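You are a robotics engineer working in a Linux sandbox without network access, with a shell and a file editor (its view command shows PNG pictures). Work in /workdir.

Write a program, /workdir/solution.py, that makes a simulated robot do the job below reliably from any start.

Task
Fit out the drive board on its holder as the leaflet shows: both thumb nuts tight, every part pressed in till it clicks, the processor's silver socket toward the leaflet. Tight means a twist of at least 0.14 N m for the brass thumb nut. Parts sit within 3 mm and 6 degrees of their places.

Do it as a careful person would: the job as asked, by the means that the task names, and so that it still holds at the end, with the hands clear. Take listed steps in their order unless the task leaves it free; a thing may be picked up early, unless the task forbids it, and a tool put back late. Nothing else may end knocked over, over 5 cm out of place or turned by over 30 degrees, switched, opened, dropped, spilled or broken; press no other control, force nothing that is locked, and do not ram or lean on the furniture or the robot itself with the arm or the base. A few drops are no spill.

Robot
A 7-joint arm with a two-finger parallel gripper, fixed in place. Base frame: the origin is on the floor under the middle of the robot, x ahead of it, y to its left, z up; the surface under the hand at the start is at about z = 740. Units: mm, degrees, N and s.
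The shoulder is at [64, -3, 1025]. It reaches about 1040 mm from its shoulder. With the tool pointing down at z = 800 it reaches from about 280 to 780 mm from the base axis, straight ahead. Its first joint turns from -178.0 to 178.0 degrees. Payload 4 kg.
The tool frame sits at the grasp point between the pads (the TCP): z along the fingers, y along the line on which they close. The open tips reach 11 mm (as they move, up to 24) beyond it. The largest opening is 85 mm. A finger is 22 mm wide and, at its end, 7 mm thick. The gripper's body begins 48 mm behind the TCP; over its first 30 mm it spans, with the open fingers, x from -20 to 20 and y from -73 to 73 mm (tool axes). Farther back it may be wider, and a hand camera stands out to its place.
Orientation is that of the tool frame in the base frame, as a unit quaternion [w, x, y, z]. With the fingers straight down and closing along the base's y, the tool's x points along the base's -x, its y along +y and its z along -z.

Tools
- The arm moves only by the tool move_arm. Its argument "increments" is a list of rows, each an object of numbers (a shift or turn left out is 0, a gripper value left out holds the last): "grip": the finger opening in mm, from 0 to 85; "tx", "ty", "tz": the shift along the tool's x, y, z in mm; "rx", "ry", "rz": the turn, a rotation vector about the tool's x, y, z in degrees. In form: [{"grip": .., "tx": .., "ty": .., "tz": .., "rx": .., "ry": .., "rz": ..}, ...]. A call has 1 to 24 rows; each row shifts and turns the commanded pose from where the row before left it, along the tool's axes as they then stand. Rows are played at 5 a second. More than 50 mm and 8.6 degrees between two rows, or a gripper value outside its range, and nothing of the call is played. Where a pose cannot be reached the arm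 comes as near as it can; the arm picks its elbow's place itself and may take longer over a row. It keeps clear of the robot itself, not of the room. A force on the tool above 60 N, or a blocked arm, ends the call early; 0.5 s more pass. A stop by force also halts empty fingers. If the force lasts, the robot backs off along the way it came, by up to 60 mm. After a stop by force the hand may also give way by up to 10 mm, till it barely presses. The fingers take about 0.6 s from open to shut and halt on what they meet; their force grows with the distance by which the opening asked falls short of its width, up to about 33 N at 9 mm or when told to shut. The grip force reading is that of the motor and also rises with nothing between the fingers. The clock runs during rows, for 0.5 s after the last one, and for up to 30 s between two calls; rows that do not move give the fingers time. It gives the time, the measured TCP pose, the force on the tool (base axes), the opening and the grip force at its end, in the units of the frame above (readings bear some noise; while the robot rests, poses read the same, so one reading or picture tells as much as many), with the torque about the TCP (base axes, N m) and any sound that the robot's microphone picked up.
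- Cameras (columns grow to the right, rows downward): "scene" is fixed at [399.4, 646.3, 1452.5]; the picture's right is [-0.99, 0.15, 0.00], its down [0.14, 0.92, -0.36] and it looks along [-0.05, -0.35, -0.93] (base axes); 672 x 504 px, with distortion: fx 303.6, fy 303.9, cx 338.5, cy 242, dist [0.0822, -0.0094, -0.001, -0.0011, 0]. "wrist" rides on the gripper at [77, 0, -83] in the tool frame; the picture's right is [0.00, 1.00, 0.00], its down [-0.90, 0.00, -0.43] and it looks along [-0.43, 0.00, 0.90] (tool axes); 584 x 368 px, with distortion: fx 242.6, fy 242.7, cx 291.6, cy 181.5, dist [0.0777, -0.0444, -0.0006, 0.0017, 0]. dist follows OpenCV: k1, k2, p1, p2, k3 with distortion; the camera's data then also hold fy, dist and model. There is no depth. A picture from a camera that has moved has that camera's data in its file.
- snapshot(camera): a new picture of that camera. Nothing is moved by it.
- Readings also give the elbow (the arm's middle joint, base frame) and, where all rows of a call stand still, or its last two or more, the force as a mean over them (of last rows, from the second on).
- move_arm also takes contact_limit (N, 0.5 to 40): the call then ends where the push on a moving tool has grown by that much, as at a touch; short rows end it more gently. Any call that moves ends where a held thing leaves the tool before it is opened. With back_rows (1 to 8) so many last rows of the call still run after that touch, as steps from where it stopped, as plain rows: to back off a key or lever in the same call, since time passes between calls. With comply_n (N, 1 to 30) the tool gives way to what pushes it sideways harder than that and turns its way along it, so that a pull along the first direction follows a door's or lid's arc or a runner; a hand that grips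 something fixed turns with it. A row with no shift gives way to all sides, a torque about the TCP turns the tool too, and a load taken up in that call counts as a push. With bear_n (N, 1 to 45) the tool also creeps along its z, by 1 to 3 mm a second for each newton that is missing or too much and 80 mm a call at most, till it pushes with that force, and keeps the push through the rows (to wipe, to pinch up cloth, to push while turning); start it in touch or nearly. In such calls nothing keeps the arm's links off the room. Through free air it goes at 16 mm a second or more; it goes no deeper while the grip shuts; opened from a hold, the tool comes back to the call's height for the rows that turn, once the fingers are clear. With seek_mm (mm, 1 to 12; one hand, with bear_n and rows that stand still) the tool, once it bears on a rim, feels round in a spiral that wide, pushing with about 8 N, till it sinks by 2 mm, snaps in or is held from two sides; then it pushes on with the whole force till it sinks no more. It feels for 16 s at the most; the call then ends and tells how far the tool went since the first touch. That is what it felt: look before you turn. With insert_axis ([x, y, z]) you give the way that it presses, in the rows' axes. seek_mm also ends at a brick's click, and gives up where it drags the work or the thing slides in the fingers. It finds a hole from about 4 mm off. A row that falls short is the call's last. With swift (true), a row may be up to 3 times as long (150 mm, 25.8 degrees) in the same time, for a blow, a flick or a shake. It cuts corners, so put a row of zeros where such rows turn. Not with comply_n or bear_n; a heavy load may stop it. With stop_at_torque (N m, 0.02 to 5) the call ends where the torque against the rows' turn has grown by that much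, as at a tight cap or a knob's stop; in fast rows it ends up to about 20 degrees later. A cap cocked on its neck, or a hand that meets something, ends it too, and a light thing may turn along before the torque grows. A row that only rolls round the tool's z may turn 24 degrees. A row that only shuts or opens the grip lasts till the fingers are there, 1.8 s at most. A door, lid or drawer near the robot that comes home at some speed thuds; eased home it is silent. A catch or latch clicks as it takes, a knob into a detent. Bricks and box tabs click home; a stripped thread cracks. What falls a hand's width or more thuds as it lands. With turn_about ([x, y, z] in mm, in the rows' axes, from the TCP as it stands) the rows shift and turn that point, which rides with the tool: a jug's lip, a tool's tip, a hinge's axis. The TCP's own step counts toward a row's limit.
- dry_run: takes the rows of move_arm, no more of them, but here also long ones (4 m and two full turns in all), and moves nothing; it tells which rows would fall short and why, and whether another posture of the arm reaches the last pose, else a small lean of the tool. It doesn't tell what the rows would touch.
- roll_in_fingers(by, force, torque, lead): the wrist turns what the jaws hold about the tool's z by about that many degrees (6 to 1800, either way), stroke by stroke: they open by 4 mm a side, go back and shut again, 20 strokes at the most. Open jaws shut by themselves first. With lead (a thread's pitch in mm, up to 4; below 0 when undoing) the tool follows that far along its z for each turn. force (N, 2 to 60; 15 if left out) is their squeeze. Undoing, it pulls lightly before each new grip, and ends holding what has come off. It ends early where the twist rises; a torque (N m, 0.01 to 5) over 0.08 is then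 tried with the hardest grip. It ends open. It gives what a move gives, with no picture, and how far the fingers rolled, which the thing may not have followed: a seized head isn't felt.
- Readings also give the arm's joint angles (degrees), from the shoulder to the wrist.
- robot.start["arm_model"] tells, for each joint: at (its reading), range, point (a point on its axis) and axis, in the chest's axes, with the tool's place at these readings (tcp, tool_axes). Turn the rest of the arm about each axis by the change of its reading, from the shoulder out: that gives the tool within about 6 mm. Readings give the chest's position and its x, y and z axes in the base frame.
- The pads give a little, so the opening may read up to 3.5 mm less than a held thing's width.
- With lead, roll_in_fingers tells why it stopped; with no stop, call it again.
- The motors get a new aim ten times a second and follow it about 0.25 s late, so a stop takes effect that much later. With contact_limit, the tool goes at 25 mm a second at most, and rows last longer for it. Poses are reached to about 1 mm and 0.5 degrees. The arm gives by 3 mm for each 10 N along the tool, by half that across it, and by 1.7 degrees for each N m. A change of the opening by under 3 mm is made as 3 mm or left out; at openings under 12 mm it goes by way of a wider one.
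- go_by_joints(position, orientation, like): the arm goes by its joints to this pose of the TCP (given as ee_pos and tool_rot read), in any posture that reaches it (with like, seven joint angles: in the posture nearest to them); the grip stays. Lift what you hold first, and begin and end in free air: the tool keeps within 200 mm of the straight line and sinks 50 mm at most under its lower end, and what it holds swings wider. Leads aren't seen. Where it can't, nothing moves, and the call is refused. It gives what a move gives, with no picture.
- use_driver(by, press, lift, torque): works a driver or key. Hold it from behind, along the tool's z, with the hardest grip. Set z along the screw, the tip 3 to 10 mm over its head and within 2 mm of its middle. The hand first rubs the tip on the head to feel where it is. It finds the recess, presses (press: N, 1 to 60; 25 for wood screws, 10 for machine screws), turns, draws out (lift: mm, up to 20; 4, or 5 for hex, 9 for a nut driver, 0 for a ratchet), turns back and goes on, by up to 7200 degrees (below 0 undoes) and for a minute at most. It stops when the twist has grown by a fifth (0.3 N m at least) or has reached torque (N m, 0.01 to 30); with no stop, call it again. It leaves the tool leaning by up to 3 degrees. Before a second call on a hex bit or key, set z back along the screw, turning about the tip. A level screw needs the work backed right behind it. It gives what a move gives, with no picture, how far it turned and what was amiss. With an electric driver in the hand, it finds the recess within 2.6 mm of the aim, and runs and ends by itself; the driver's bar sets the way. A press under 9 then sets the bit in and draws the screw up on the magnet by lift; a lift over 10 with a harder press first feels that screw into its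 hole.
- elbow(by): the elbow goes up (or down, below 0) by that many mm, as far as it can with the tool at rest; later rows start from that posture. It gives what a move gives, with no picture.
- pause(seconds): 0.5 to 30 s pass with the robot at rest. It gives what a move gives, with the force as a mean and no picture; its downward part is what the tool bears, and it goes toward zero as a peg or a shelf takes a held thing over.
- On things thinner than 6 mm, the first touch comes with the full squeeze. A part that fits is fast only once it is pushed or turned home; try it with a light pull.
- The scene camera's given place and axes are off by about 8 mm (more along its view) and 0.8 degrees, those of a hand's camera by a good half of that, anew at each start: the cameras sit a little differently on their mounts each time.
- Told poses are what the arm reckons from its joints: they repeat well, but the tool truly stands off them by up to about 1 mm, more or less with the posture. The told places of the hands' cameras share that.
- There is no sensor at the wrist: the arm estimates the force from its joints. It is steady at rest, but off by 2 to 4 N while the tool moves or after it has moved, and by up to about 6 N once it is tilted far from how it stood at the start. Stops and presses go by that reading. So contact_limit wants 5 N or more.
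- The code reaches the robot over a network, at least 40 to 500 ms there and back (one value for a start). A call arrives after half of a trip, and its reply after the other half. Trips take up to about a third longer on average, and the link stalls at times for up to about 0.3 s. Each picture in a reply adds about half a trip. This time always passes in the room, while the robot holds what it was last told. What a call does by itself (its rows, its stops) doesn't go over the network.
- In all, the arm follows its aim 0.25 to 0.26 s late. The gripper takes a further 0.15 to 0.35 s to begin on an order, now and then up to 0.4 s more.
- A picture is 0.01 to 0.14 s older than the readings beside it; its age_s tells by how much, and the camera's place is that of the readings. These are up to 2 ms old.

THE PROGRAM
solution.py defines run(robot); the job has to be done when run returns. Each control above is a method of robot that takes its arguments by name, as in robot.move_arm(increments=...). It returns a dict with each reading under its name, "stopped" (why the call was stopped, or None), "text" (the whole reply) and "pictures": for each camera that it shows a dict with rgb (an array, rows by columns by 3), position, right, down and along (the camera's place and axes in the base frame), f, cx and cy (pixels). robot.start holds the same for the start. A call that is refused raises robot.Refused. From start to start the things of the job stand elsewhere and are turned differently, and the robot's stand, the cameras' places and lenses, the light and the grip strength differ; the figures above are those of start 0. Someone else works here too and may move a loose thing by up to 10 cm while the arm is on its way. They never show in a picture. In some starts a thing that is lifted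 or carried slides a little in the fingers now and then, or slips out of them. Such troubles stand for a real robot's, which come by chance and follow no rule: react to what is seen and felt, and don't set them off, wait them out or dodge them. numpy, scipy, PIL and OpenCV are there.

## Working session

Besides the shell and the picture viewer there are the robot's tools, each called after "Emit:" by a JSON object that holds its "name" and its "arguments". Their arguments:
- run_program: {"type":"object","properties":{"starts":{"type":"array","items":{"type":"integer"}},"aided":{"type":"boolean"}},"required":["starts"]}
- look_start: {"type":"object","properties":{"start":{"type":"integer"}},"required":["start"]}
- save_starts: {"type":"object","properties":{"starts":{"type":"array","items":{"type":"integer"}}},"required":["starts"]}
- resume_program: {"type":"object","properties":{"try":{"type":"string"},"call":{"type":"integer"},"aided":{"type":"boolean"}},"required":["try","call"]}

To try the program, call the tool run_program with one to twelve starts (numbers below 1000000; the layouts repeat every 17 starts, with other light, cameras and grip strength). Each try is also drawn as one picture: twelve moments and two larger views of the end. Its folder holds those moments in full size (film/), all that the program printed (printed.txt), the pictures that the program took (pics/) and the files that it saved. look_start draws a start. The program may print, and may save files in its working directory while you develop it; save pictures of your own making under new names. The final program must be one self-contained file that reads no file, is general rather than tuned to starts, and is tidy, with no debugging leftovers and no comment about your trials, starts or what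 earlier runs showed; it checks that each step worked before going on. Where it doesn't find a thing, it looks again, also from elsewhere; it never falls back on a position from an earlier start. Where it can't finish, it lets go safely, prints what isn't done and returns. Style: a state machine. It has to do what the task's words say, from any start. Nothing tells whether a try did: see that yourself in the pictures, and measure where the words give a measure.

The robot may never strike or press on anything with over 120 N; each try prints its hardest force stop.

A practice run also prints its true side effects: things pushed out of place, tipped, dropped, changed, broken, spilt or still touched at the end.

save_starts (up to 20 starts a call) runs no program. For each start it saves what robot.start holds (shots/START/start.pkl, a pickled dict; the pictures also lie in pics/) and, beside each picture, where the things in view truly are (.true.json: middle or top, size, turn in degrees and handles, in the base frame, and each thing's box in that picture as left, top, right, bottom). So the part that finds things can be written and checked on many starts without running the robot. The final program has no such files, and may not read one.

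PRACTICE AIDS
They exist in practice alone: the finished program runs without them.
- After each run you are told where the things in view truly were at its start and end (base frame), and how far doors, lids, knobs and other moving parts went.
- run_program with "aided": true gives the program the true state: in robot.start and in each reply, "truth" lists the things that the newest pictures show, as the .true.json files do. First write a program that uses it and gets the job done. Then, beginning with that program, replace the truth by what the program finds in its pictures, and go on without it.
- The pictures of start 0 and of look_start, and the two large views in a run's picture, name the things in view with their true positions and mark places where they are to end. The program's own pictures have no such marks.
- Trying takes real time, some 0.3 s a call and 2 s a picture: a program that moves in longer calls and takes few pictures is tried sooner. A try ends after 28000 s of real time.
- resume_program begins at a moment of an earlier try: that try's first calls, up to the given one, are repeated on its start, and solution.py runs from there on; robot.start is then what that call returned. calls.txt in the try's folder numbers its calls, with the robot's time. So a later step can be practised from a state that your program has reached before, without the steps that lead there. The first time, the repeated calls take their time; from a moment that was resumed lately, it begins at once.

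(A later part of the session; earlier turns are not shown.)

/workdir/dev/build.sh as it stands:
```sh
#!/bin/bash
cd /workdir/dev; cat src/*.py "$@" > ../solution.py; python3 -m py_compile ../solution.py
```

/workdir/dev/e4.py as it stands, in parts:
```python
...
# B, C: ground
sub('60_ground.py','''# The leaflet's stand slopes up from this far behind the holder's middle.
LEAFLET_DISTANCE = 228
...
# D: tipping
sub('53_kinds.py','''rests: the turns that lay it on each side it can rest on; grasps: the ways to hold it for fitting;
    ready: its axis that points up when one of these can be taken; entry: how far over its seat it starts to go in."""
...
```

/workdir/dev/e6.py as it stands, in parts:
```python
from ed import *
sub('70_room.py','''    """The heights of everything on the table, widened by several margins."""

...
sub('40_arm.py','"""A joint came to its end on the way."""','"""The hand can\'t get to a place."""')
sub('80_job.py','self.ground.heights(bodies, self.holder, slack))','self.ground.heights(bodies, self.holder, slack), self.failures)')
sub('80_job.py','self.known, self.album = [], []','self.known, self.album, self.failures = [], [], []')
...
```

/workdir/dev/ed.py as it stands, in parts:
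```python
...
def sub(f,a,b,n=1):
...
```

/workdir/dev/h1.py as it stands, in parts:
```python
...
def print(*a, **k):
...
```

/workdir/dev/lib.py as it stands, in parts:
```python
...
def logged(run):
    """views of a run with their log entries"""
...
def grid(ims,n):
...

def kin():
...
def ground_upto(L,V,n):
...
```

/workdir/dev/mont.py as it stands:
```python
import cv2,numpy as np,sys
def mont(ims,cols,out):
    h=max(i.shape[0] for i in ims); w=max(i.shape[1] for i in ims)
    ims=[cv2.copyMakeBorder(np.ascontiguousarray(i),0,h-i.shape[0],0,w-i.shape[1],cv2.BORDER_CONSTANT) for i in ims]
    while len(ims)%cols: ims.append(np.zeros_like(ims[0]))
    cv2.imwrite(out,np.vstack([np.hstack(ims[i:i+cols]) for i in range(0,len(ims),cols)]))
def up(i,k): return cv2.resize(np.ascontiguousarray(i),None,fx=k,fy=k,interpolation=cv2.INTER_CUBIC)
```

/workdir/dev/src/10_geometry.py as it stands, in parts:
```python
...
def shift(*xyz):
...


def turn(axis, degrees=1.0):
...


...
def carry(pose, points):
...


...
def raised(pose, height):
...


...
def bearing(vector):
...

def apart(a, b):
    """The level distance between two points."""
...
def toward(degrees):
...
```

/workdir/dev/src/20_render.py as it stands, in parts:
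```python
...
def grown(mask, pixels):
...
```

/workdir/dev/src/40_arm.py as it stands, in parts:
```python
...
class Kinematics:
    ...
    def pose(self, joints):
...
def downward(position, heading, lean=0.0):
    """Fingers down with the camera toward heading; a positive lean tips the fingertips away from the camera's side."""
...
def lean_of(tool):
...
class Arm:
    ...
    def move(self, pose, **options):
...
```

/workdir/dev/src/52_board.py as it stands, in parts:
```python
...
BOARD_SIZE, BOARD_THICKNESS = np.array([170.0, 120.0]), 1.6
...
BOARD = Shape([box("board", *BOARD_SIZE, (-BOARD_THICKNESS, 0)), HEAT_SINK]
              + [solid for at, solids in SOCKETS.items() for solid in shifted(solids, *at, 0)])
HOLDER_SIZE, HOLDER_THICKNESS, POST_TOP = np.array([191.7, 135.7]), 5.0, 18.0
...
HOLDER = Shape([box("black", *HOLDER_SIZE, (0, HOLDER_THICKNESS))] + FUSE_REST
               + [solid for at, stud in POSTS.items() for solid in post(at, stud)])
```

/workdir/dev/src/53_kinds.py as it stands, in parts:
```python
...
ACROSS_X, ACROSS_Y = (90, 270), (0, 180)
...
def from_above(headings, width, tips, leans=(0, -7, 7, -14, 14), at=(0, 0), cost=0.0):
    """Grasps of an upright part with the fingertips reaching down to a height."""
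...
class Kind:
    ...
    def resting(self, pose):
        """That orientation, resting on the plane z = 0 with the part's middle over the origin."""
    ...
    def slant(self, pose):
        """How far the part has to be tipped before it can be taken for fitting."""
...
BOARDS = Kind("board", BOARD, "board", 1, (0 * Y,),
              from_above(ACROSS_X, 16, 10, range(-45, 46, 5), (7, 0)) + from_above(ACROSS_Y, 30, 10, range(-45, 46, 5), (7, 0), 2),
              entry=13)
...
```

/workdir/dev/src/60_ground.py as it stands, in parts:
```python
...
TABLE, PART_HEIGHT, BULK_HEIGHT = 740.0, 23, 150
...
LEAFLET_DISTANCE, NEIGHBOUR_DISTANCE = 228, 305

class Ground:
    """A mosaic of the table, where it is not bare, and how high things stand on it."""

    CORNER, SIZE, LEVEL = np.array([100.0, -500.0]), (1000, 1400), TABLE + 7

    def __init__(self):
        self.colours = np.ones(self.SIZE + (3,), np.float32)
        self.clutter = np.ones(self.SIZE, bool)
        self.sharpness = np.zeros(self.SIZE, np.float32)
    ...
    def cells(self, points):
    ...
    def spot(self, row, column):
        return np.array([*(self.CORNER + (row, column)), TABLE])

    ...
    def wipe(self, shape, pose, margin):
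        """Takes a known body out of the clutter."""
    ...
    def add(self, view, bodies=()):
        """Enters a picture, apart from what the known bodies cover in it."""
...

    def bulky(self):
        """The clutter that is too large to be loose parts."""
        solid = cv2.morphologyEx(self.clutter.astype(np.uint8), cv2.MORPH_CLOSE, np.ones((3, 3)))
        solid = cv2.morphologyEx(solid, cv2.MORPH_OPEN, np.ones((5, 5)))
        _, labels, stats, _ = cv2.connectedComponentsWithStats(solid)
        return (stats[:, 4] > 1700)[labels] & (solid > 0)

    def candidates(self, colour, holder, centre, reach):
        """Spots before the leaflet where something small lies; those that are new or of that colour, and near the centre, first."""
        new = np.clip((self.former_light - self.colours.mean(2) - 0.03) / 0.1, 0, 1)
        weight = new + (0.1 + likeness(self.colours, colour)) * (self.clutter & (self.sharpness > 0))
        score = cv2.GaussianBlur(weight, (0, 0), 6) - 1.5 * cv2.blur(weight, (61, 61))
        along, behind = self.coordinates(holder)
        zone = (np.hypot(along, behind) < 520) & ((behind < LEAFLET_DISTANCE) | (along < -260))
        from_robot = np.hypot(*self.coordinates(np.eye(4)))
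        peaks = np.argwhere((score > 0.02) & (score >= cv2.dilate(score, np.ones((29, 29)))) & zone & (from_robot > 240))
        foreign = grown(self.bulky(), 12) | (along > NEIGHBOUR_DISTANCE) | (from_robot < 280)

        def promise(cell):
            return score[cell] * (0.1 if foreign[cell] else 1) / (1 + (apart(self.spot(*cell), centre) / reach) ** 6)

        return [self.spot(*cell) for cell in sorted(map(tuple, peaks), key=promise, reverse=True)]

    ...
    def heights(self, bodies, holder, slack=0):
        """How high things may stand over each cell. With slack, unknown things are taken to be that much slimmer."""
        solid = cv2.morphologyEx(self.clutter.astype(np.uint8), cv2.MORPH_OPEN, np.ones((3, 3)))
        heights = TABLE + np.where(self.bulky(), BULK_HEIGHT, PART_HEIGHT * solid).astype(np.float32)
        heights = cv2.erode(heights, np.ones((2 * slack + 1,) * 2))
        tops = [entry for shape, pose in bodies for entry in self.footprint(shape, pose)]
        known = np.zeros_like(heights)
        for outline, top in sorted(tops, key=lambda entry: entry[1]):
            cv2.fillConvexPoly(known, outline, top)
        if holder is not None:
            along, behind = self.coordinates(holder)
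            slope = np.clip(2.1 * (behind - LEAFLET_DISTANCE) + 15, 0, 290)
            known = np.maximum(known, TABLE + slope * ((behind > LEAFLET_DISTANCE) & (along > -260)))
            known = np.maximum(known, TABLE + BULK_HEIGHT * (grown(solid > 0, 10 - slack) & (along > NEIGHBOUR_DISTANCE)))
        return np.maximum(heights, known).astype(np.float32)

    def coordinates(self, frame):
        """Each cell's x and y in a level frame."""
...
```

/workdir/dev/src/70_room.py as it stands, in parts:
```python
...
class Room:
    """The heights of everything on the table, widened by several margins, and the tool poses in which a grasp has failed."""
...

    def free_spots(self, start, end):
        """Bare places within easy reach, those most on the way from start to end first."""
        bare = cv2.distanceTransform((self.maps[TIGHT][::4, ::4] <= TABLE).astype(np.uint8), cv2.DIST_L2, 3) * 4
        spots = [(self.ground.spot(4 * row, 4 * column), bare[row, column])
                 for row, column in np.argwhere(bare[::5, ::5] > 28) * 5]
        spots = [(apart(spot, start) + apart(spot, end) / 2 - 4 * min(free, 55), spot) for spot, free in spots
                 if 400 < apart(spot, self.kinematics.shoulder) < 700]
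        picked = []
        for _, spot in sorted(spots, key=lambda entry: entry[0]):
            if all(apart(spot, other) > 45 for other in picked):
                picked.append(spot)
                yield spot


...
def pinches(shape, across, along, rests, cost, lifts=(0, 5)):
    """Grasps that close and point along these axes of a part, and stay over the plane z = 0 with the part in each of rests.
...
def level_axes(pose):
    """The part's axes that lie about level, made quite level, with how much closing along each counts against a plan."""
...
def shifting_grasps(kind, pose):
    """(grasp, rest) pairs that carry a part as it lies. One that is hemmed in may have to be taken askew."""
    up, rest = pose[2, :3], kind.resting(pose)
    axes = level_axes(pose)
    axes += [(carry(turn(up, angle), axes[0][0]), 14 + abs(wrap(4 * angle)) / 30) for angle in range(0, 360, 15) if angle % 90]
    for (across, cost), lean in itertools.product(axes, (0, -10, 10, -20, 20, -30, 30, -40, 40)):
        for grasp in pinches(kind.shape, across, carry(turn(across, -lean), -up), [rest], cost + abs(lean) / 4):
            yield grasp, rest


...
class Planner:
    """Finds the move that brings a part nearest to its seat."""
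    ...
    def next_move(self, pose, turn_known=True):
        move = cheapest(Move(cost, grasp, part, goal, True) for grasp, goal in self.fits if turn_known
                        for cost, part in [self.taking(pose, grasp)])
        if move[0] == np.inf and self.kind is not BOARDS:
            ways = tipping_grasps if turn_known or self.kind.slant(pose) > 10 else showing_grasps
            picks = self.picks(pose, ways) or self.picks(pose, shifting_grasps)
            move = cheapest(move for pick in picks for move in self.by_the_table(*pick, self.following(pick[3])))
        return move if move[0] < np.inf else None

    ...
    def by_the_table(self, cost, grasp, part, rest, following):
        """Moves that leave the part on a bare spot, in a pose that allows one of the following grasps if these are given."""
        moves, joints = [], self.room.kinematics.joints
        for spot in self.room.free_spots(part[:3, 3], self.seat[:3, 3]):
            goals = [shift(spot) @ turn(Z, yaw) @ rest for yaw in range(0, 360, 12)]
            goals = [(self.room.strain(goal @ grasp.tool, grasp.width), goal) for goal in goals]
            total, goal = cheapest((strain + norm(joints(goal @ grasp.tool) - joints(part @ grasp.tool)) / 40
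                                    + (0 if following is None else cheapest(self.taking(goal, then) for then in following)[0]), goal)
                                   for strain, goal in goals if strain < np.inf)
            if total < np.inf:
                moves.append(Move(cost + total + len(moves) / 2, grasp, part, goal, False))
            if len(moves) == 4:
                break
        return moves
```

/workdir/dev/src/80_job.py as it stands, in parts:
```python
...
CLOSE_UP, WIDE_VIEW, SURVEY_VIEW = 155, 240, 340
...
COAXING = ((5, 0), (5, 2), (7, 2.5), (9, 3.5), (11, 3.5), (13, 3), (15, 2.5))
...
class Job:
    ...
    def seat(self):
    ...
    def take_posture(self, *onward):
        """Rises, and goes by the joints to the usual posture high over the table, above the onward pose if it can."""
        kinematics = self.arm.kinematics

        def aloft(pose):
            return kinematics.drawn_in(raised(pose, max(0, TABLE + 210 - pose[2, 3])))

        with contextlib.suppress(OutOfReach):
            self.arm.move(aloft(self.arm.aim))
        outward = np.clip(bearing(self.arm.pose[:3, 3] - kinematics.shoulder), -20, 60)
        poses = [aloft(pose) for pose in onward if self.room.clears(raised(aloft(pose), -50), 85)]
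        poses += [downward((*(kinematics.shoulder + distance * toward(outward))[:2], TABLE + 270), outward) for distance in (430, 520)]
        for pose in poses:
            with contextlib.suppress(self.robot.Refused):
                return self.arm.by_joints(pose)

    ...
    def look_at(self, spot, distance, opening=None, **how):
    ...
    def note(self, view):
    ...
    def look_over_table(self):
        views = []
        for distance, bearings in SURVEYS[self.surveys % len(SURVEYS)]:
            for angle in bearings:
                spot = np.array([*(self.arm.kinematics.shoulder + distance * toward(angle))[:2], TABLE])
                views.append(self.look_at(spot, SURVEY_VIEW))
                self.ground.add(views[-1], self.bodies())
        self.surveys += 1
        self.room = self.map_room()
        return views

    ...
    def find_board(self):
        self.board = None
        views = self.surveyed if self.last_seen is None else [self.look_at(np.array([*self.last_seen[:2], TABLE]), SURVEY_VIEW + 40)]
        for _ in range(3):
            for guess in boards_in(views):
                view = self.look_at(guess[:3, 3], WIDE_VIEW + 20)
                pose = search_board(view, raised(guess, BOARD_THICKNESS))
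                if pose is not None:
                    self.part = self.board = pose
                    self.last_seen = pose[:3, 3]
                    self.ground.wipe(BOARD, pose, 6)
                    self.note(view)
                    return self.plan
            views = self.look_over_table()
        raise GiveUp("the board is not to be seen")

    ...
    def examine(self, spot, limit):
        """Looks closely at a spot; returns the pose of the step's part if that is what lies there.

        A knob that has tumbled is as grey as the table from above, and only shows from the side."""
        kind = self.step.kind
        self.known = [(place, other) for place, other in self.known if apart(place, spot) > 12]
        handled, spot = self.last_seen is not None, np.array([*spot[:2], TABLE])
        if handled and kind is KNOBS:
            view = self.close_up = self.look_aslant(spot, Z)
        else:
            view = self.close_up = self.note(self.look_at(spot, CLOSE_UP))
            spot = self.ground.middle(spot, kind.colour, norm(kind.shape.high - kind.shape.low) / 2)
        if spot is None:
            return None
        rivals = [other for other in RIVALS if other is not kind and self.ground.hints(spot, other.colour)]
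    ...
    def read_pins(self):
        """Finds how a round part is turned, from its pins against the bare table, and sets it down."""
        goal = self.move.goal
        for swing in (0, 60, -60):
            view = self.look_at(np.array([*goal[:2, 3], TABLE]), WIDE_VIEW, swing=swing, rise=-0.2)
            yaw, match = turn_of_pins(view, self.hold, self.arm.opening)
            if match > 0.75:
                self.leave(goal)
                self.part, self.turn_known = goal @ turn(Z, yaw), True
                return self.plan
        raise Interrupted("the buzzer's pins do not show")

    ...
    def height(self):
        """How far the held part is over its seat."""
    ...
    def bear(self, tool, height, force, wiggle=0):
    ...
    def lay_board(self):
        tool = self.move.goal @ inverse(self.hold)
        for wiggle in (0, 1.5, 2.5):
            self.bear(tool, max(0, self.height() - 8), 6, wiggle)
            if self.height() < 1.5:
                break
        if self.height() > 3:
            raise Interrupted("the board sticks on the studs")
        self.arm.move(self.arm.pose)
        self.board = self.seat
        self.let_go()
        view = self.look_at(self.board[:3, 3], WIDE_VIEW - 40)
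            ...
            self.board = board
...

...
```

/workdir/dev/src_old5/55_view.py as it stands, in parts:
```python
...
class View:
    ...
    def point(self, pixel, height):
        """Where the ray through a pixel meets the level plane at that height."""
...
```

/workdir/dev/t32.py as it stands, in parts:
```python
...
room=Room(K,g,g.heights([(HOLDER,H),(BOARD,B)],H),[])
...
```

```bash
cd /workdir/dev; cp -r src src_old8; cat ed.py; python3 - <<'E'
from ed import *
sub('60_ground.py','''    def bulky(self):''','''    def solid(self):
        """The clutter without its specks and hairlines."""
        return cv2.morphologyEx(self.clutter.astype(np.uint8), cv2.MORPH_OPEN, np.ones((3, 3))) > 0

    def leaflet_end(self, holder):
        """How far along the holder the leaflet's stand begins, going by the leftmost print at its foot."""
        along, behind = self.coordinates(holder)
        foot = (abs(behind - LEAFLET_DISTANCE - 22) < 22) & (along > -280) & (self.sharpness > 0)
        return along[foot & self.solid()].min(initial=-100) - 25

    def bulky(self):''')
sub('60_ground.py','''((behind < LEAFLET_DISTANCE) | (along < -260))''','''((behind < LEAFLET_DISTANCE) | (along < self.leaflet_end(holder) + 40))''')
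sub('60_ground.py','''(along > NEIGHBOUR_DISTANCE) | (from_robot < 280)''','''(along > NEIGHBOUR_DISTANCE) | (behind > LEAFLET_DISTANCE) | (from_robot < 280)''')
sub('60_ground.py','''        solid = cv2.morphologyEx(self.clutter.astype(np.uint8), cv2.MORPH_OPEN, np.ones((3, 3)))
        heights =''','''        solid = self.solid()
        heights =''')
sub('60_ground.py','''(along > -260)))''','''(along > self.leaflet_end(holder))))''')
sub('60_ground.py','''grown(solid > 0, 10 - slack)''','''grown(solid, 10 - slack)''')
sub('70_room.py','''    def free_spots(self, start, end):
        """Bare places within easy reach, those most on the way from start to end first."""''','''    def free_spots(self, start, end, size):
        """Bare places of that radius within easy reach, those most on the way from start to end first."""''')
sub('70_room.py','''bare[::5, ::5] > 28) * 5]''','''bare[::5, ::5] > size) * 5]''')
sub('70_room.py','''4 * min(free, 55), spot) for spot, free in spots
                 if 400 < apart(spot, self.kinematics.shoulder) < 700]''','''4 * min(free - size, 27), spot) for spot, free in spots
                 if 400 < apart(spot, self.kinematics.shoulder) < 680 + size]''')
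sub('70_room.py','''        moves, joints = [], self.room.kinematics.joints
        for spot in self.room.free_spots(part[:3, 3], self.seat[:3, 3]):''','''        moves, joints = [], self.room.kinematics.joints
        for spot in self.room.free_spots(part[:3, 3], self.seat[:3, 3], 112 if self.kind is BOARDS else 28):''')
sub('70_room.py','''        if move[0] == np.inf and self.kind is not BOARDS:
            ways = tipping_grasps if turn_known or self.kind.slant(pose) > 10 else showing_grasps''','''        if move[0] == np.inf:
            ways = tipping_grasps if turn_known or self.kind.slant(pose) > 10 else showing_grasps''')
sub('70_room.py','''    up, rest = pose[2, :3], kind.resting(pose)
    axes = level_axes(pose)
    axes +=''','''    up, rest = pose[2, :3], kind.resting(pose)
    if kind is BOARDS:
        return [(grasp, rest) for grasp in kind.grasps]
    axes = level_axes(pose)
    axes +=''')
sub('70_room.py','''    for (across, cost), lean in itertools.product(axes, (0, -10, 10, -20, 20, -30, 30, -40, 40)):
        for grasp in pinches(kind.shape, across, carry(turn(across, -lean), -up), [rest], cost + abs(lean) / 4):
            yield grasp, rest''','''    return [(grasp, rest) for (across, cost), lean in itertools.product(axes, range(-50, 41, 10))
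            for grasp in pinches(kind.shape, across, carry(turn(across, -lean), -up), [rest], cost + abs(lean) / 4)]''')
sub('53_kinds.py','''from_above(ACROSS_X, 16, 10, range(-45, 46, 5), (7, 0)) + from_above(ACROSS_Y, 30, 10, range(-45, 46, 5), (7, 0), 2)''','''from_above(ACROSS_X, 16, 10, range(-55, 46, 5), (7, 0)) + from_above(ACROSS_Y, 30, 10, range(-55, 46, 5), (7, 0), 2)''')
E
cat t32.py; grep -n "def grown" -A4 src/*.py
```

```text
import sys
def sub(f,a,b,n=1):
    p='/workdir/dev/src/'+f; s=open(p).read()
    assert s.count(a)>=1,(f,a)
    assert n==0 or s.count(a)==n,(f,a,s.count(a))
    open(p,'w').write(s.replace(a,b))
def between(f,a,b,new):
    p='/workdir/dev/src/'+f; s=open(p).read(); i=s.index(a); j=s.index(b,i) if b else len(s)
    open(p,'w').write(s[:i]+new+s[j:])
from lib import *
K=kin(); g=Ground(); g.clutter[:]=False
H=shift(620,195,740)@turn(Z,-90); B=raised(H,POST_TOP+BOARD_THICKNESS)
room=Room(K,g,g.heights([(HOLDER,H),(BOARD,B)],H),[])
for st in STEPS[1:]:
    k=st.kind
    if st.name.startswith(('second','purple','white')): continue
    for r in k.rests:
        pose=shift(480,60,740)@turn(Z,40)@r; out=[]
        tg=list(tipping_grasps(k,pose))
        for n in range(5):
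            t0=time.time(); m=Planner(room,k,B@st.seat,H).next_move(pose)
            if m is None: out.append('NONE'); break
            a,b=m.part@m.grasp.tool,m.goal@m.grasp.tool
            out.append(f"{'FIT' if m.to_seat else 'put'} c{m.cost:.0f} w{m.grasp.width} {lean_of(a):.0f}>{lean_of(b):.0f} s{k.slant(m.goal):.0f}")
            if m.to_seat: break
            pose=m.goal
        print(k.name,'slant %.0f'%k.slant(r),len(tg),out)
src/20_render.py:160:def grown(mask, pixels):
src/20_render.py-161-    return cv2.distanceTransform((~mask).astype(np.uint8), cv2.DIST_L2, 3) <= pixels
src/20_render.py-162-
src/20_render.py-163-
```

```bash
cd /workdir/dev; export OMP_NUM_THREADS=1; cat > t46.py <<'E'
from lib import *
import copy
K=kin(); rng=np.random.default_rng(int(sys.argv[1]))
runs=['048_start%d'%s for s in (51,52,53,54,55,56,57,63,64,65,66,67)]+['049_start%d'%s for s in (75,76,77,78,79)]
for run in runs:
    L,V=logged(run); H=L[-1]['holder']; nb=[i for i,e in enumerate(L) if e['board'] is not None][0]
    g=ground_upto(L,V,nb); B0=L[nb]['board']; seat=raised(H,POST_TOP+BOARD_THICKNESS)
    T=[t for e in L for t in e['truth'] or [] if 'leaflet' in t['name'] and abs(t['centre'][1]-H[1,3])<200][0]
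    out=[]
    for k in range(6):
        d=100*toward(bearing(B0[:3,3]-K.shoulder)+rng.uniform(-50,50))
        pose=shift(d)@B0@turn(Z,rng.uniform(-30,30))
        c=carry(pose,BOARD.corners)
        if ((c[:,0]>T['centre'][0]-100)&(c[:,1]<T['centre'][1]+215)).any(): continue
        gg=copy.deepcopy(g); gg.add(V[nb]) if 0 else None
        m=np.zeros(gg.SIZE,np.uint8); cv2.circle(m,tuple(int(v) for v in gg.cells(pose[:3,3])[::-1]),170,1,-1)
        gg.clutter&=~((m>0)&(gg.sharpness==0)); gg.wipe(BOARD,pose,6)
        room=Room(K,gg,gg.heights([(HOLDER,H)],H),[]); o='%d:'%apart(pose[:3,3],K.shoulder)
        for n in range(3):
            mv=Planner(room,BOARDS,seat,H).next_move(pose)
            if mv is None: o+='NONE'; break
            o+=f"{'F' if mv.to_seat else 'p'}{lean_of(mv.part@mv.grasp.tool):.0f}"
            if mv.to_seat: break
            pose=mv.goal
        out.append(o)
    print(run,round(apart(B0[:3,3],K.shoulder)),out,flush=True)
E
timeout 570 python3 t46.py 0
```

```text
048_start51 716 ['813:F-21', '789:F-16', '803:F20', '814:F20', '816:F25', '803:F-16']
048_start52 496 ['580:F-0', '589:F-0', '579:F-0', '590:F-0', '568:F-0', '592:F-0']
048_start53 673 ['771:F15', '741:p-10F0', '768:F10', '768:F15', '755:p-10F0', '772:F15']
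048_start54 773 ['872:F-50', '848:F-25', '872:F-30', '871:F-30', '871:p45F0']
048_start55 731 ['808:F-20', '819:F25', '812:F25', '826:F25', '830:F-25', '820:F25']
048_start56 845 ['943:p-50F-5', '923:F-40', '939:p-45F-5', '933:p-50F5', '942:p-55F-5', '942:p-50F5']
048_start57 536 ['635:F0', '636:F-0', '634:F0', '611:F-0', '627:F-0', '636:F0']
048_start63 656 ['755:F-10', '750:F-10', '737:F-5', '733:F-5', '726:F-5', '727:F-5']
048_start64 478 ['562:F-0', '559:F-0', '577:F-0', '566:F-0', '570:F-0', '577:F-0']
048_start65 643 ['715:F-1', '741:F-6', '736:F-6', '734:F-6', '719:F-6', '727:F-6']
048_start66 736 ['832:F-20', '808:F-20', '828:F-21', '816:F-21', '817:F-20', '835:F-25']
048_start67 570 ['657:F0', '664:F0', '657:F0', '643:F0', '669:F0', '654:F0']
049_start75 584 ['682:F-0', '657:F-0', '683:F-0', '654:F-0', '661:F-0', '677:F-0']
049_start76 677 ['751:F-6', '759:F-11', '775:F-16', '777:F16', '767:F-11', '770:F16']
049_start77 656 ['737:F5', '753:F-10', '751:F20', '737:F5', '752:F-10', '733:F5']
049_start78 472 ['555:F-0', '555:F-0', '565:F-0', '570:F-0', '571:F-0', '560:F-0']
049_start79 798 ['897:p-35F5', '867:F-30', '867:F-30', '893:p-35F5']
```

```bash
cd /workdir/dev; sed -i 's/range(-55, 46, 5)/range(-55, 31, 5)/g' src/53_kinds.py; cat o_short.py; cat > o_put.py <<'E'


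STEPS = STEPS[:1]
_nm = Planner.next_move
def _next(p, pose, turn_known=True):
    job = DEV['job']
    if job.picks <= 1:
        fits, grasps = p.fits, BOARDS.grasps
        p.fits = []
        BOARDS.grasps = [g for g in grasps if lean_of(g.tool) < -49]
        m = _nm(p, pose, turn_known)
        p.fits, BOARDS.grasps = fits, grasps
        if m: return m
    return _nm(p, pose, turn_known)
Planner.next_move = _next
E
./build.sh h1.py o_put.py
```

```text
STEPS = tuple(STEPS[i] for i in (0, 1, 7, 10, 12))
DEV['side'] = True
```

Emit:
{"name": "run_program", "arguments": {"starts": [141,56,79,54,66], "aided": true}}

```text
start 141: the program ran to its end; ended at 173 s after 95 calls; force stops 0; side effects: none; picture: runs/059_start141/film.png
truly, at the start (base frame, mm): green drive board middle [752.0, 486.0, 754.0], turned 30.0 degrees; brass thumb nut middle [462.0, 184.0, 747.0], turned 46.0 degrees; brass thumb nut middle [550.0, 116.0, 747.0], turned -68.0 degrees; blue processor module middle [475.0, 128.0, 747.0], turned -20.0 degrees; red motor driver middle [720.0, 248.0, 747.0], turned 178.0 degrees; purple motor driver middle [646.0, 11.0, 747.0], turned 152.0 degrees; white motor driver middle [514.0, 379.0, 747.0], turned 166.0 degrees; orange relay middle [519.0, 243.0, 748.0], turned 46.0 degrees; round buzzer middle [524.0, 66.0, 749.0], turned 73.0 degrees; yellow fuse middle [744.0, -34.0, 742.0], turned -166.0 degrees; green terminal block middle [745.0, 111.0, 746.0], turned 100.0 degrees; green terminal block middle [595.0, 66.0, 746.0], turned 34.0 degrees; grey speed knob middle [684.0, 74.0, 748.0], turned -32.0 degrees; small gripper middle [565.0, -105.0, 801.0], turned -90.0 degrees; wooden gripper stand middle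 [565.0, -105.0, 786.0], turned -90.0 degrees; servo controller middle [655.0, -105.0, 751.0], turned -90.0 degrees
truly, at the end (base frame, mm): green drive board middle [619.0, 245.0, 772.0], turned -90.0 degrees; brass thumb nut middle [462.0, 184.0, 747.0], turned 46.0 degrees; brass thumb nut middle [550.0, 116.0, 747.0], turned -68.0 degrees; blue processor module middle [475.0, 128.0, 747.0], turned -20.0 degrees; red motor driver middle [720.0, 248.0, 747.0], turned 178.0 degrees; purple motor driver middle [646.0, 11.0, 747.0], turned 152.0 degrees; white motor driver middle [514.0, 379.0, 747.0], turned 166.0 degrees; orange relay middle [519.0, 243.0, 748.0], turned 46.0 degrees; round buzzer middle [524.0, 66.0, 749.0], turned 73.0 degrees; yellow fuse middle [744.0, -34.0, 742.0], turned -166.0 degrees; green terminal block middle [745.0, 111.0, 746.0], turned 100.0 degrees; green terminal block middle [595.0, 66.0, 746.0], turned 34.0 degrees; grey speed knob middle [684.0, 74.0, 748.0], turned -32.0 degrees
All steps are done.

start 56: the program ran to its end; ended at 182 s after 85 calls; force stops 0; side effects: none; picture: runs/059_start56/film.png
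truly, at the start (base frame, mm): green drive board middle [752.0, 486.0, 754.0], turned 30.0 degrees; brass thumb nut middle [462.0, 184.0, 747.0], turned 46.0 degrees; brass thumb nut middle [550.0, 116.0, 747.0], turned -68.0 degrees; blue processor module middle [475.0, 128.0, 747.0], turned -20.0 degrees; red motor driver middle [720.0, 248.0, 747.0], turned 178.0 degrees; purple motor driver middle [646.0, 11.0, 747.0], turned 152.0 degrees; white motor driver middle [514.0, 379.0, 747.0], turned 166.0 degrees; orange relay middle [519.0, 243.0, 748.0], turned 46.0 degrees; round buzzer middle [524.0, 66.0, 749.0], turned 73.0 degrees; yellow fuse middle [744.0, -34.0, 742.0], turned -166.0 degrees; green terminal block middle [745.0, 111.0, 746.0], turned 100.0 degrees; green terminal block middle [595.0, 66.0, 746.0], turned 34.0 degrees; grey speed knob middle [684.0, 74.0, 748.0], turned -32.0 degrees; small gripper middle [565.0, -105.0, 801.0], turned -90.0 degrees; wooden gripper stand middle [565.0, -105.0, 786.0], turned -90.0 degrees; wrist servo middle [554.0, -195.0, 772.0], turned -90.0 degrees
truly, at the end (base frame, mm): green drive board middle [620.0, 245.0, 772.0], turned -90.0 degrees; brass thumb nut middle [462.0, 184.0, 747.0], turned 46.0 degrees; brass thumb nut middle [550.0, 116.0, 747.0], turned -68.0 degrees; blue processor module middle [475.0, 128.0, 747.0], turned -20.0 degrees; red motor driver middle [720.0, 248.0, 747.0], turned 178.0 degrees; purple motor driver middle [646.0, 11.0, 747.0], turned 152.0 degrees; white motor driver middle [514.0, 379.0, 747.0], turned 166.0 degrees; orange relay middle [519.0, 243.0, 748.0], turned 46.0 degrees; round buzzer middle [524.0, 66.0, 749.0], turned 73.0 degrees; yellow fuse middle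 [744.0, -34.0, 742.0], turned -166.0 degrees; green terminal block middle [745.0, 111.0, 746.0], turned 100.0 degrees; green terminal block middle [595.0, 66.0, 746.0], turned 34.0 degrees; grey speed knob middle [684.0, 74.0, 748.0], turned -32.0 degrees
All steps are done.

start 79: the program ran to its end; ended at 197 s after 105 calls; force stops 0; side effects: none; picture: runs/059_start79/film.png
truly, at the start (base frame, mm): green drive board middle [662.0, 524.0, 754.0], turned 146.0 degrees; brass thumb nut middle [428.0, 385.0, 747.0], turned 8.0 degrees; brass thumb nut middle [435.0, 454.0, 747.0], turned 129.0 degrees; blue processor module middle [381.0, 290.0, 747.0], turned 2.0 degrees; red motor driver middle [454.0, 331.0, 747.0], turned 11.0 degrees; purple motor driver middle [543.0, 60.0, 747.0], turned 61.0 degrees; white motor driver middle [448.0, 56.0, 747.0], turned -74.0 degrees; orange relay middle [751.0, 254.0, 748.0], turned -50.0 degrees; round buzzer middle [632.0, 80.0, 749.0], turned -72.0 degrees; yellow fuse middle [567.0, 140.0, 745.0], turned -51.0 degrees; green terminal block middle [495.0, 54.0, 746.0], turned 166.0 degrees; green terminal block middle [554.0, 14.0, 746.0], turned -114.0 degrees; grey speed knob middle [718.0, 113.0, 748.0], turned -89.0 degrees; grey fuse stand middle [690.0, 170.0, 744.0], turned -90.0 degrees
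truly, at the end (base frame, mm): green drive board middle [569.0, 245.0, 772.0], turned -90.0 degrees; brass thumb nut middle [428.0, 385.0, 747.0], turned 8.0 degrees; brass thumb nut middle [435.0, 454.0, 747.0], turned 129.0 degrees; blue processor module middle [381.0, 290.0, 747.0], turned 2.0 degrees; red motor driver middle [454.0, 331.0, 747.0], turned 11.0 degrees; purple motor driver middle [543.0, 60.0, 747.0], turned 61.0 degrees; white motor driver middle [448.0, 56.0, 747.0], turned -74.0 degrees; orange relay middle [751.0, 254.0, 748.0], turned -50.0 degrees; round buzzer middle [632.0, 80.0, 749.0], turned -72.0 degrees; yellow fuse middle [567.0, 140.0, 745.0], turned -51.0 degrees; green terminal block middle [495.0, 54.0, 746.0], turned 166.0 degrees; green terminal block middle [554.0, 14.0, 746.0], turned -114.0 degrees; grey speed knob middle [718.0, 113.0, 748.0], turned -89.0 degrees; grey fuse stand middle [690.0, 170.0, 744.0], turned -90.0 degrees
truly, parts that move: flat brown box lid flap turns from 90 (shut) to 0 (open) degrees: 0 at the start, 0 to 0 on the way, 0 at the end
All steps are done.

start 54: the program ran to its end; ended at 178 s after 93 calls; force stops 0; side effects: none; picture: runs/059_start54/film.png
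truly, at the start (base frame, mm): green drive board middle [738.0, 369.0, 754.0], turned 51.0 degrees; brass thumb nut middle [829.0, -62.0, 747.0], turned 134.0 degrees; brass thumb nut middle [510.0, 157.0, 747.0], turned -115.0 degrees; blue processor module middle [505.0, 22.0, 747.0], turned -99.0 degrees; red motor driver middle [760.0, -39.0, 747.0], turned 106.0 degrees; purple motor driver middle [755.0, 228.0, 747.0], turned 111.0 degrees; white motor driver middle [577.0, -73.0, 747.0], turned 154.0 degrees; orange relay middle [651.0, -112.0, 748.0], turned -95.0 degrees; round buzzer middle [540.0, 108.0, 749.0], turned 31.0 degrees; yellow fuse middle [771.0, 133.0, 742.0], turned 108.0 degrees; green terminal block middle [604.0, -159.0, 746.0], turned 103.0 degrees; green terminal block middle [519.0, -124.0, 746.0], turned 54.0 degrees; grey speed knob middle [465.0, -54.0, 748.0], turned 88.0 degrees
truly, at the end (base frame, mm): green drive board middle [669.0, 96.0, 772.0], turned -90.0 degrees; brass thumb nut middle [829.0, -62.0, 747.0], turned 134.0 degrees; brass thumb nut middle [510.0, 157.0, 747.0], turned -115.0 degrees; blue processor module middle [505.0, 22.0, 747.0], turned -99.0 degrees; red motor driver middle [760.0, -39.0, 747.0], turned 106.0 degrees; purple motor driver middle [755.0, 228.0, 747.0], turned 111.0 degrees; white motor driver middle [577.0, -73.0, 747.0], turned 154.0 degrees; orange relay middle [651.0, -112.0, 748.0], turned -95.0 degrees; round buzzer middle [540.0, 108.0, 749.0], turned 31.0 degrees; yellow fuse middle [771.0, 133.0, 742.0], turned 108.0 degrees; green terminal block middle [604.0, -159.0, 746.0], turned 103.0 degrees; green terminal block middle [519.0, -124.0, 746.0], turned 54.0 degrees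; grey speed knob middle [465.0, -54.0, 748.0], turned 88.0 degrees
truly, parts that move: flat brown box lid flap turns from 90 (shut) to 0 (open) degrees: 0 at the start, 0 to 0 on the way, 0 at the end; flat brown box right lid wing turns from 90 (shut) to 0 (open) degrees: 0 at the start, 0 to 0 on the way, 0 at the end; flat brown box lid turns from 90 (shut) to 0 (open) degrees: 0 at the start, 0 to 0 on the way, 0 at the end
All steps are done.

start 66: the program ran to its end; ended at 214 s after 120 calls; force stops 0; side effects: none; picture: runs/059_start66/film.png
truly, at the start (base frame, mm): green drive board middle [467.0, 613.0, 754.0], turned -109.0 degrees; brass thumb nut middle [684.0, 214.0, 747.0], turned -158.0 degrees; brass thumb nut middle [639.0, 564.0, 747.0], turned 31.0 degrees; blue processor module middle [517.0, 166.0, 747.0], turned -165.0 degrees; red motor driver middle [410.0, 266.0, 747.0], turned -126.0 degrees; purple motor driver middle [394.0, 180.0, 747.0], turned 164.0 degrees; white motor driver middle [666.0, 268.0, 747.0], turned -86.0 degrees; orange relay middle [413.0, 439.0, 748.0], turned -79.0 degrees; round buzzer middle [488.0, 234.0, 749.0], turned -58.0 degrees; yellow fuse middle [425.0, 328.0, 742.0], turned -179.0 degrees; green terminal block middle [417.0, 382.0, 746.0], turned -162.0 degrees; green terminal block middle [711.0, 150.0, 746.0], turned 94.0 degrees; grey speed knob middle [635.0, 190.0, 748.0], turned -160.0 degrees
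truly, at the end (base frame, mm): green drive board middle [569.0, 395.0, 772.0], turned -90.0 degrees; brass thumb nut middle [684.0, 214.0, 747.0], turned -158.0 degrees; blue processor module middle [517.0, 166.0, 747.0], turned -165.0 degrees; red motor driver middle [410.0, 266.0, 747.0], turned -126.0 degrees; purple motor driver middle [394.0, 180.0, 747.0], turned 164.0 degrees; white motor driver middle [666.0, 268.0, 747.0], turned -86.0 degrees; orange relay middle [413.0, 439.0, 748.0], turned -79.0 degrees; round buzzer middle [488.0, 234.0, 749.0], turned -58.0 degrees; yellow fuse middle [425.0, 328.0, 742.0], turned -179.0 degrees; green terminal block middle [417.0, 382.0, 746.0], turned -162.0 degrees; green terminal block middle [711.0, 150.0, 746.0], turned 94.0 degrees; grey speed knob middle [635.0, 190.0, 748.0], turned -160.0 degrees; small gripper middle [515.0, 45.0, 801.0], turned -90.0 degrees; wooden gripper stand middle [515.0, 45.0, 786.0], turned -90.0 degrees; grey fuse stand middle [690.0, 320.0, 744.0], turned -90.0 degrees; servo controller middle [605.0, 45.0, 751.0], turned -90.0 degrees
All steps are done.
```

```bash
cd /workdir/dev; for s in 141 56 79 54 66; do echo == $s; grep -v "holder\|insert\|lay_board" ../runs/059_start$s/dbg.txt | cut -c1-170; done
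```

```text
== 141
[10 v0] survey board
[124] plan board: FIT c16 w30 lean -25>-25 from [749.39 485.96] to [617.33 245.29]
   v22 refit (array([-0.12, -0.07,  0.74, -0.3 ,  0.18,  0.  ]), 'err [-2.68 -0.17 -1.14] yaw 30.0 tilt 0') flaw 0
   gripped 30.0 35 [-0.15  0.    0.09  0.   -0.15  0.  ]
   v23 align share 0.83 [ 0.63 -0.15  0.86 -0.01  0.64  0.05] 30.0 err [-2.05  0.3   0.6 ] yaw -90.0 tilt 0
Fitted: board
elbows 18 [25.3  17.    0.22] [54.1  28.2   0.64]
[168 v25] finish 
All steps are done.
end t 172.8 cpu 11
== 56
[9 v0] survey board
[133] plan board: FIT c16 w30 lean -25>-25 from [751.12 486.12] to [618.82 245.07]
   v22 refit (array([-0.42,  0.21,  0.99, -0.09,  0.14,  0.07]), 'err [-1.35  0.02 -0.73] yaw 30.0 tilt 0') flaw 0
   gripped 30.0 40 [-0.29  0.    0.15 -0.    0.21 -0.  ]
   v23 align share 0.78 [-0.1  -0.41  0.53 -0.07  0.29 -0.01] 30.0 err [-1.73 -0.44 -0.19] yaw -90.0 tilt 1
Fitted: board
elbows 12 [25.95 18.3   0.37] [58.8  26.7   0.81]
[176 v25] finish 
All steps are done.
end t 182.1 cpu 10
== 79
[9 v0] survey board
[125] plan board: FIT c14 w16 lean 20>20 from [660.47 524.76] to [568.47 246.04]
   v22 refit (array([ 0.19,  0.12,  0.48,  0.27, -0.14, -0.03]), 'err [-1.71  0.71 -0.86] yaw 146.0 tilt 0') flaw 0
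   gripped 15.5 17 [ 0.    0.23 -0.48 -0.12  0.   -0.  ]
   text 147.5 stopped in row 16: the held thing left the tool; the commanded pose is now the measured one
Interrupted: stopped in row 16: the held thing left the tool; the commanded pose is now the measured one
   opening 0.0 [627.69 372.69 828.15]
[148 v23] recover board
[157] plan board: FIT c2 w16 lean -3>-0 from [644.57 398.45] to [568.47 246.04]
   v25 refit (array([ 0.13, -0.13,  0.67, -0.16, -0.13, -0.08]), 'err [-1.58  1.21  0.01] yaw -165.0 tilt 3') flaw 0
   gripped 15.5 18 [ 0.    0.18 -0.17 -0.21  0.   -0.  ]
   v26 align share 0.81 [ 0.07 -0.01  0.14 -0.07 -0.04  0.07] 15.5 err [-1.66  1.23  0.39] yaw -90.0 tilt 0
Fitted: board
elbows 16 [25.1  15.85  0.2 ] [68.4  34.1   0.55]
[192 v28] finish 
All steps are done.
end t 197.1 cpu 13
== 54
[8 v0] survey board
[125] plan board: FIT c10 w30 lean -15>-15 from [737.85 371.97] to [670.   97.8]
   v22 refit (array([-0.08,  0.1 ,  0.15,  0.05,  0.08,  0.05]), 'err [-0.29  2.96 -0.15] yaw 51.0 tilt 0') flaw 0
   gripped 30.1 25 [-0.06  0.    0.04 -0.    0.01 -0.  ]
   v23 align share 0.73 [ 0.45  0.95 -2.64  0.05 -0.61  0.14] 30.1 err [ 0.6   1.72 -2.95] yaw -90.0 tilt 0
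Fitted: board
elbows 16 [23.2  18.    0.28] [55.4  39.9   0.59]
[172 v25] finish 
All steps are done.
end t 177.9 cpu 12
== 66
[8 v0] survey board
[124] plan board: FIT c5 w30 lean -5>-5 from [467.75 612.6 ] to [570.77 395.09]
   v21 refit (array([-0.13,  0.06,  0.11, -0.19, -0.16, -0.01]), 'err [ 0.69 -0.3  -1.05] yaw -109.0 tilt 0') flaw 0
   gripped 30.0 25 [ 0.62 -0.    0.15 -0.   -0.04 -0.  ]
   v22 align share 0.82 [ 0.01 -0.3   1.2  -0.02 -0.2  -0.23] 30.0 err [0.23 0.29 0.11] yaw -90.0 tilt 0
Interrupted: the board sticks on the studs
   opening 30.0 [570.97 386.39 794.94]
[163 v23] recover board
[176] plan board: FIT c5 w30 lean -6>-5 from [467.76 612.6 ] to [570.77 395.09]
   v25 refit (array([-0.14, -0.09,  0.33, -0.2 , -0.23, -0.02]), 'err [ 0.56 -0.26 -0.77] yaw -109.0 tilt 0') flaw 0
   gripped 30.0 25 [ 0.53 -0.   -0.31  0.    0.14  0.  ]
   v26 align share 0.81 [-0.06 -0.45  0.78 -0.09 -0.26 -0.15] 30.0 err [ 0.41 -0.27  0.32] yaw -90.0 tilt 1
Fitted: board
elbows 15 [23.6  16.7   0.14] [49.5  40.5   0.65]
[209 v28] finish 
All steps are done.
end t 213.8 cpu 13
```

```bash
cd /workdir/dev; export OMP_NUM_THREADS=1; grep "insert\|lay_board\|align" ../runs/059_start66/dbg.txt | cut -c1-170; grep -l "sticks on the studs" ../runs/*/dbg.txt; cat > t47.py <<'E'
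from lib import *
K=kin(); ims=[]
for s in (141,56,79,54,66):
    L,V=logged('059_start%d'%s); H=L[-1]['holder']; nb=[i for i,e in enumerate(L) if e['board'] is not None][0]
    g=ground_upto(L,V,nb); B=L[nb]['board']; g.add(V[nb-1],[(HOLDER,H),(BOARD,B)])
    h=g.heights([(HOLDER,H)],H); room=Room(K,g,h,[])
    sp=list(room.free_spots(B[:3,3],H[:3,3],112)); print(s,B[:2,3],[p[:2] for p in sp][:5])
    im=cv2.cvtColor(np.clip((h-740)*4,0,255).astype(np.uint8),cv2.COLOR_GRAY2BGR)
    for p in sp: cv2.circle(im,tuple(int(v) for v in g.cells(p)[::-1]),8,(0,0,255),-1)
    cv2.circle(im,tuple(int(v) for v in g.cells(B[:3,3])[::-1]),8,(0,255,0),-1)
    ims.append(cv2.resize(im,None,fx=0.4,fy=0.4,interpolation=cv2.INTER_AREA))
cv2.imwrite('/tmp/a.png',grid(ims,2))
E
python3 t47.py
```

```text
   v22 align share 0.82 [ 0.01 -0.3   1.2  -0.02 -0.2  -0.23] 30.0 err [0.23 0.29 0.11] yaw -90.0 tilt 0
   insert 5 0 at [-0.2  0.  10.7] F [-0.5  4.  -0.9] w 30.0
   insert 5 2 at [-1.   0.1  7.4] F [-0.5  1.4  0.9] w 30.0
   lay_board 6 0 at [ 0.2 -0.6  3.9] F [-1.7 -1.1 10.5] w 30.0
   lay_board 6 1.5 at [ 0.2 -0.5  3.6] F [-4.2 -2.9 10.6] w 30.0
   lay_board 6 2.5 at [-0.2 -0.1  3.1] F [-4.2 -2.9  9.3] w 30.0
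   v26 align share 0.81 [-0.06 -0.45  0.78 -0.09 -0.26 -0.15] 30.0 err [ 0.41 -0.27  0.32] yaw -90.0 tilt 1
   insert 5 0 at [-0.8 -0.5  9. ] F [-0.6 -2.5 -0.3] w 30.0
   lay_board 6 0 at [-1.  -0.8  0. ] F [-0.8 -0.5  2.4] w 30.0
../runs/059_start66/dbg.txt
141 [749.39 485.96] [array([680., 480.]), array([640., 520.]), array([580., 520.]), array([620., 460.]), array([580., 580.])]
56 [751.12 486.12] [array([680., 480.]), array([640., 520.]), array([580., 520.]), array([620., 460.]), array([580., 580.])]
79 [660.47 524.76] [array([640., 500.]), array([600., 540.]), array([580., 480.]), array([560., 580.]), array([540., 520.])]
54 [737.85 371.97] [array([720., 380.]), array([660., 360.]), array([680., 420.]), array([600., 340.]), array([620., 400.])]
66 [467.75 612.6 ] [array([460., 620.]), array([400., 600.]), array([420., 660.]), array([520., 620.]), array([360., 640.])]
```

View /tmp/a.png

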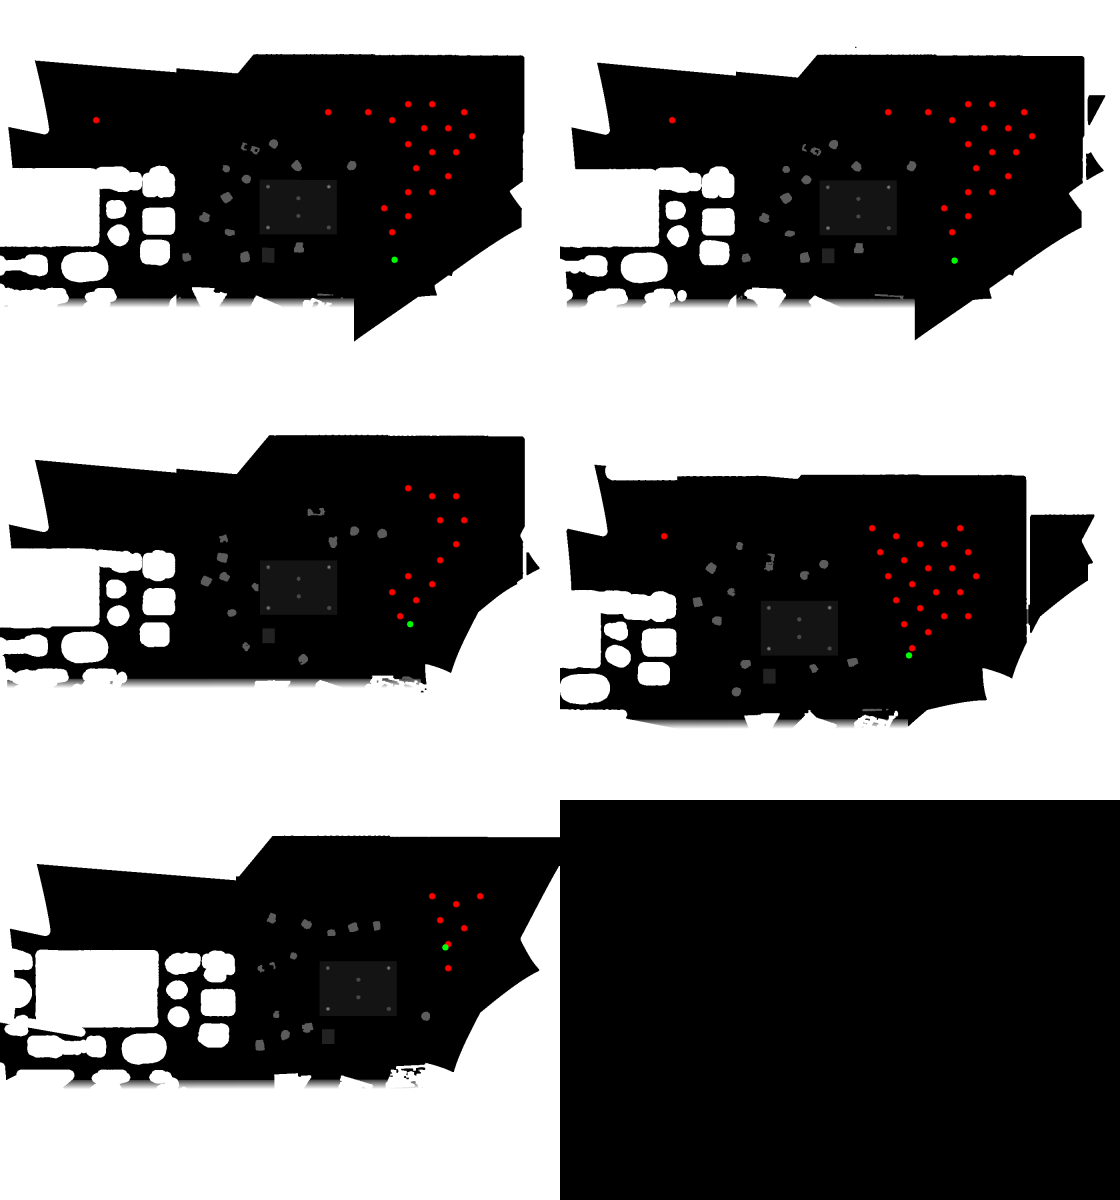

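```bash
cd /workdir/dev; python3 - <<'E'
from ed import *
sub('80_job.py','''        for wiggle in (0, 1.5, 2.5):
            self.bear(tool, max(0, self.height() - 8), 6, wiggle)''','''        for force, wiggle in COAXING[:4]:
            self.bear(tool, max(0, self.height() - 8), force, wiggle)''')
sub('80_job.py','''        views = self.surveyed if self.last_seen is None else [self.look_at(np.array([*self.last_seen[:2], TABLE]), SURVEY_VIEW + 40)]
''','''        views = self.surveyed if self.last_seen is None else [self.note(self.look_at(on_table(self.last_seen), SURVEY_VIEW + 40))]
''')
sub('60_ground.py','''class Ground:''','''def on_table(point):
    return np.array([*point[:2], TABLE])


class Ground:''')
sub('80_job.py','''np.array([*(self.arm.kinematics.shoulder + distance * toward(angle))[:2], TABLE])''','''on_table(self.arm.kinematics.shoulder + distance * toward(angle))''')
sub('80_job.py','''np.array([*spot[:2], TABLE])''','''on_table(spot)''',0)
sub('80_job.py','''np.array([*goal[:2, 3], TABLE])''','''on_table(goal[:3, 3])''')
sub('80_job.py','''downward((*(kinematics.shoulder + distance * toward(outward))[:2], TABLE + 270), outward)''','''downward(on_table(kinematics.shoulder + distance * toward(outward)) + 270 * Z, outward)''')
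sub('60_ground.py','''np.array([*(self.CORNER + (row, column)), TABLE])''','''on_table(self.CORNER + (row, column))''')
E
grep -n "TABLE\])" src/*.py
cat > o_put.py <<'E'


STEPS = STEPS[:1]
_nm = Planner.next_move
def _next(p, pose, turn_known=True):
    job = DEV['job']
    if job.picks <= 1:
        grasps = BOARDS.grasps
        BOARDS.grasps = [g for g in grasps if lean_of(g.tool) < -49]
        m = _nm(p, pose, False)
        BOARDS.grasps = grasps
        if m: return m
    return _nm(p, pose, turn_known)
Planner.next_move = _next
E
./build.sh h1.py o_put.py
```

```text
src/60_ground.py:11:    return np.array([*point[:2], TABLE])
```

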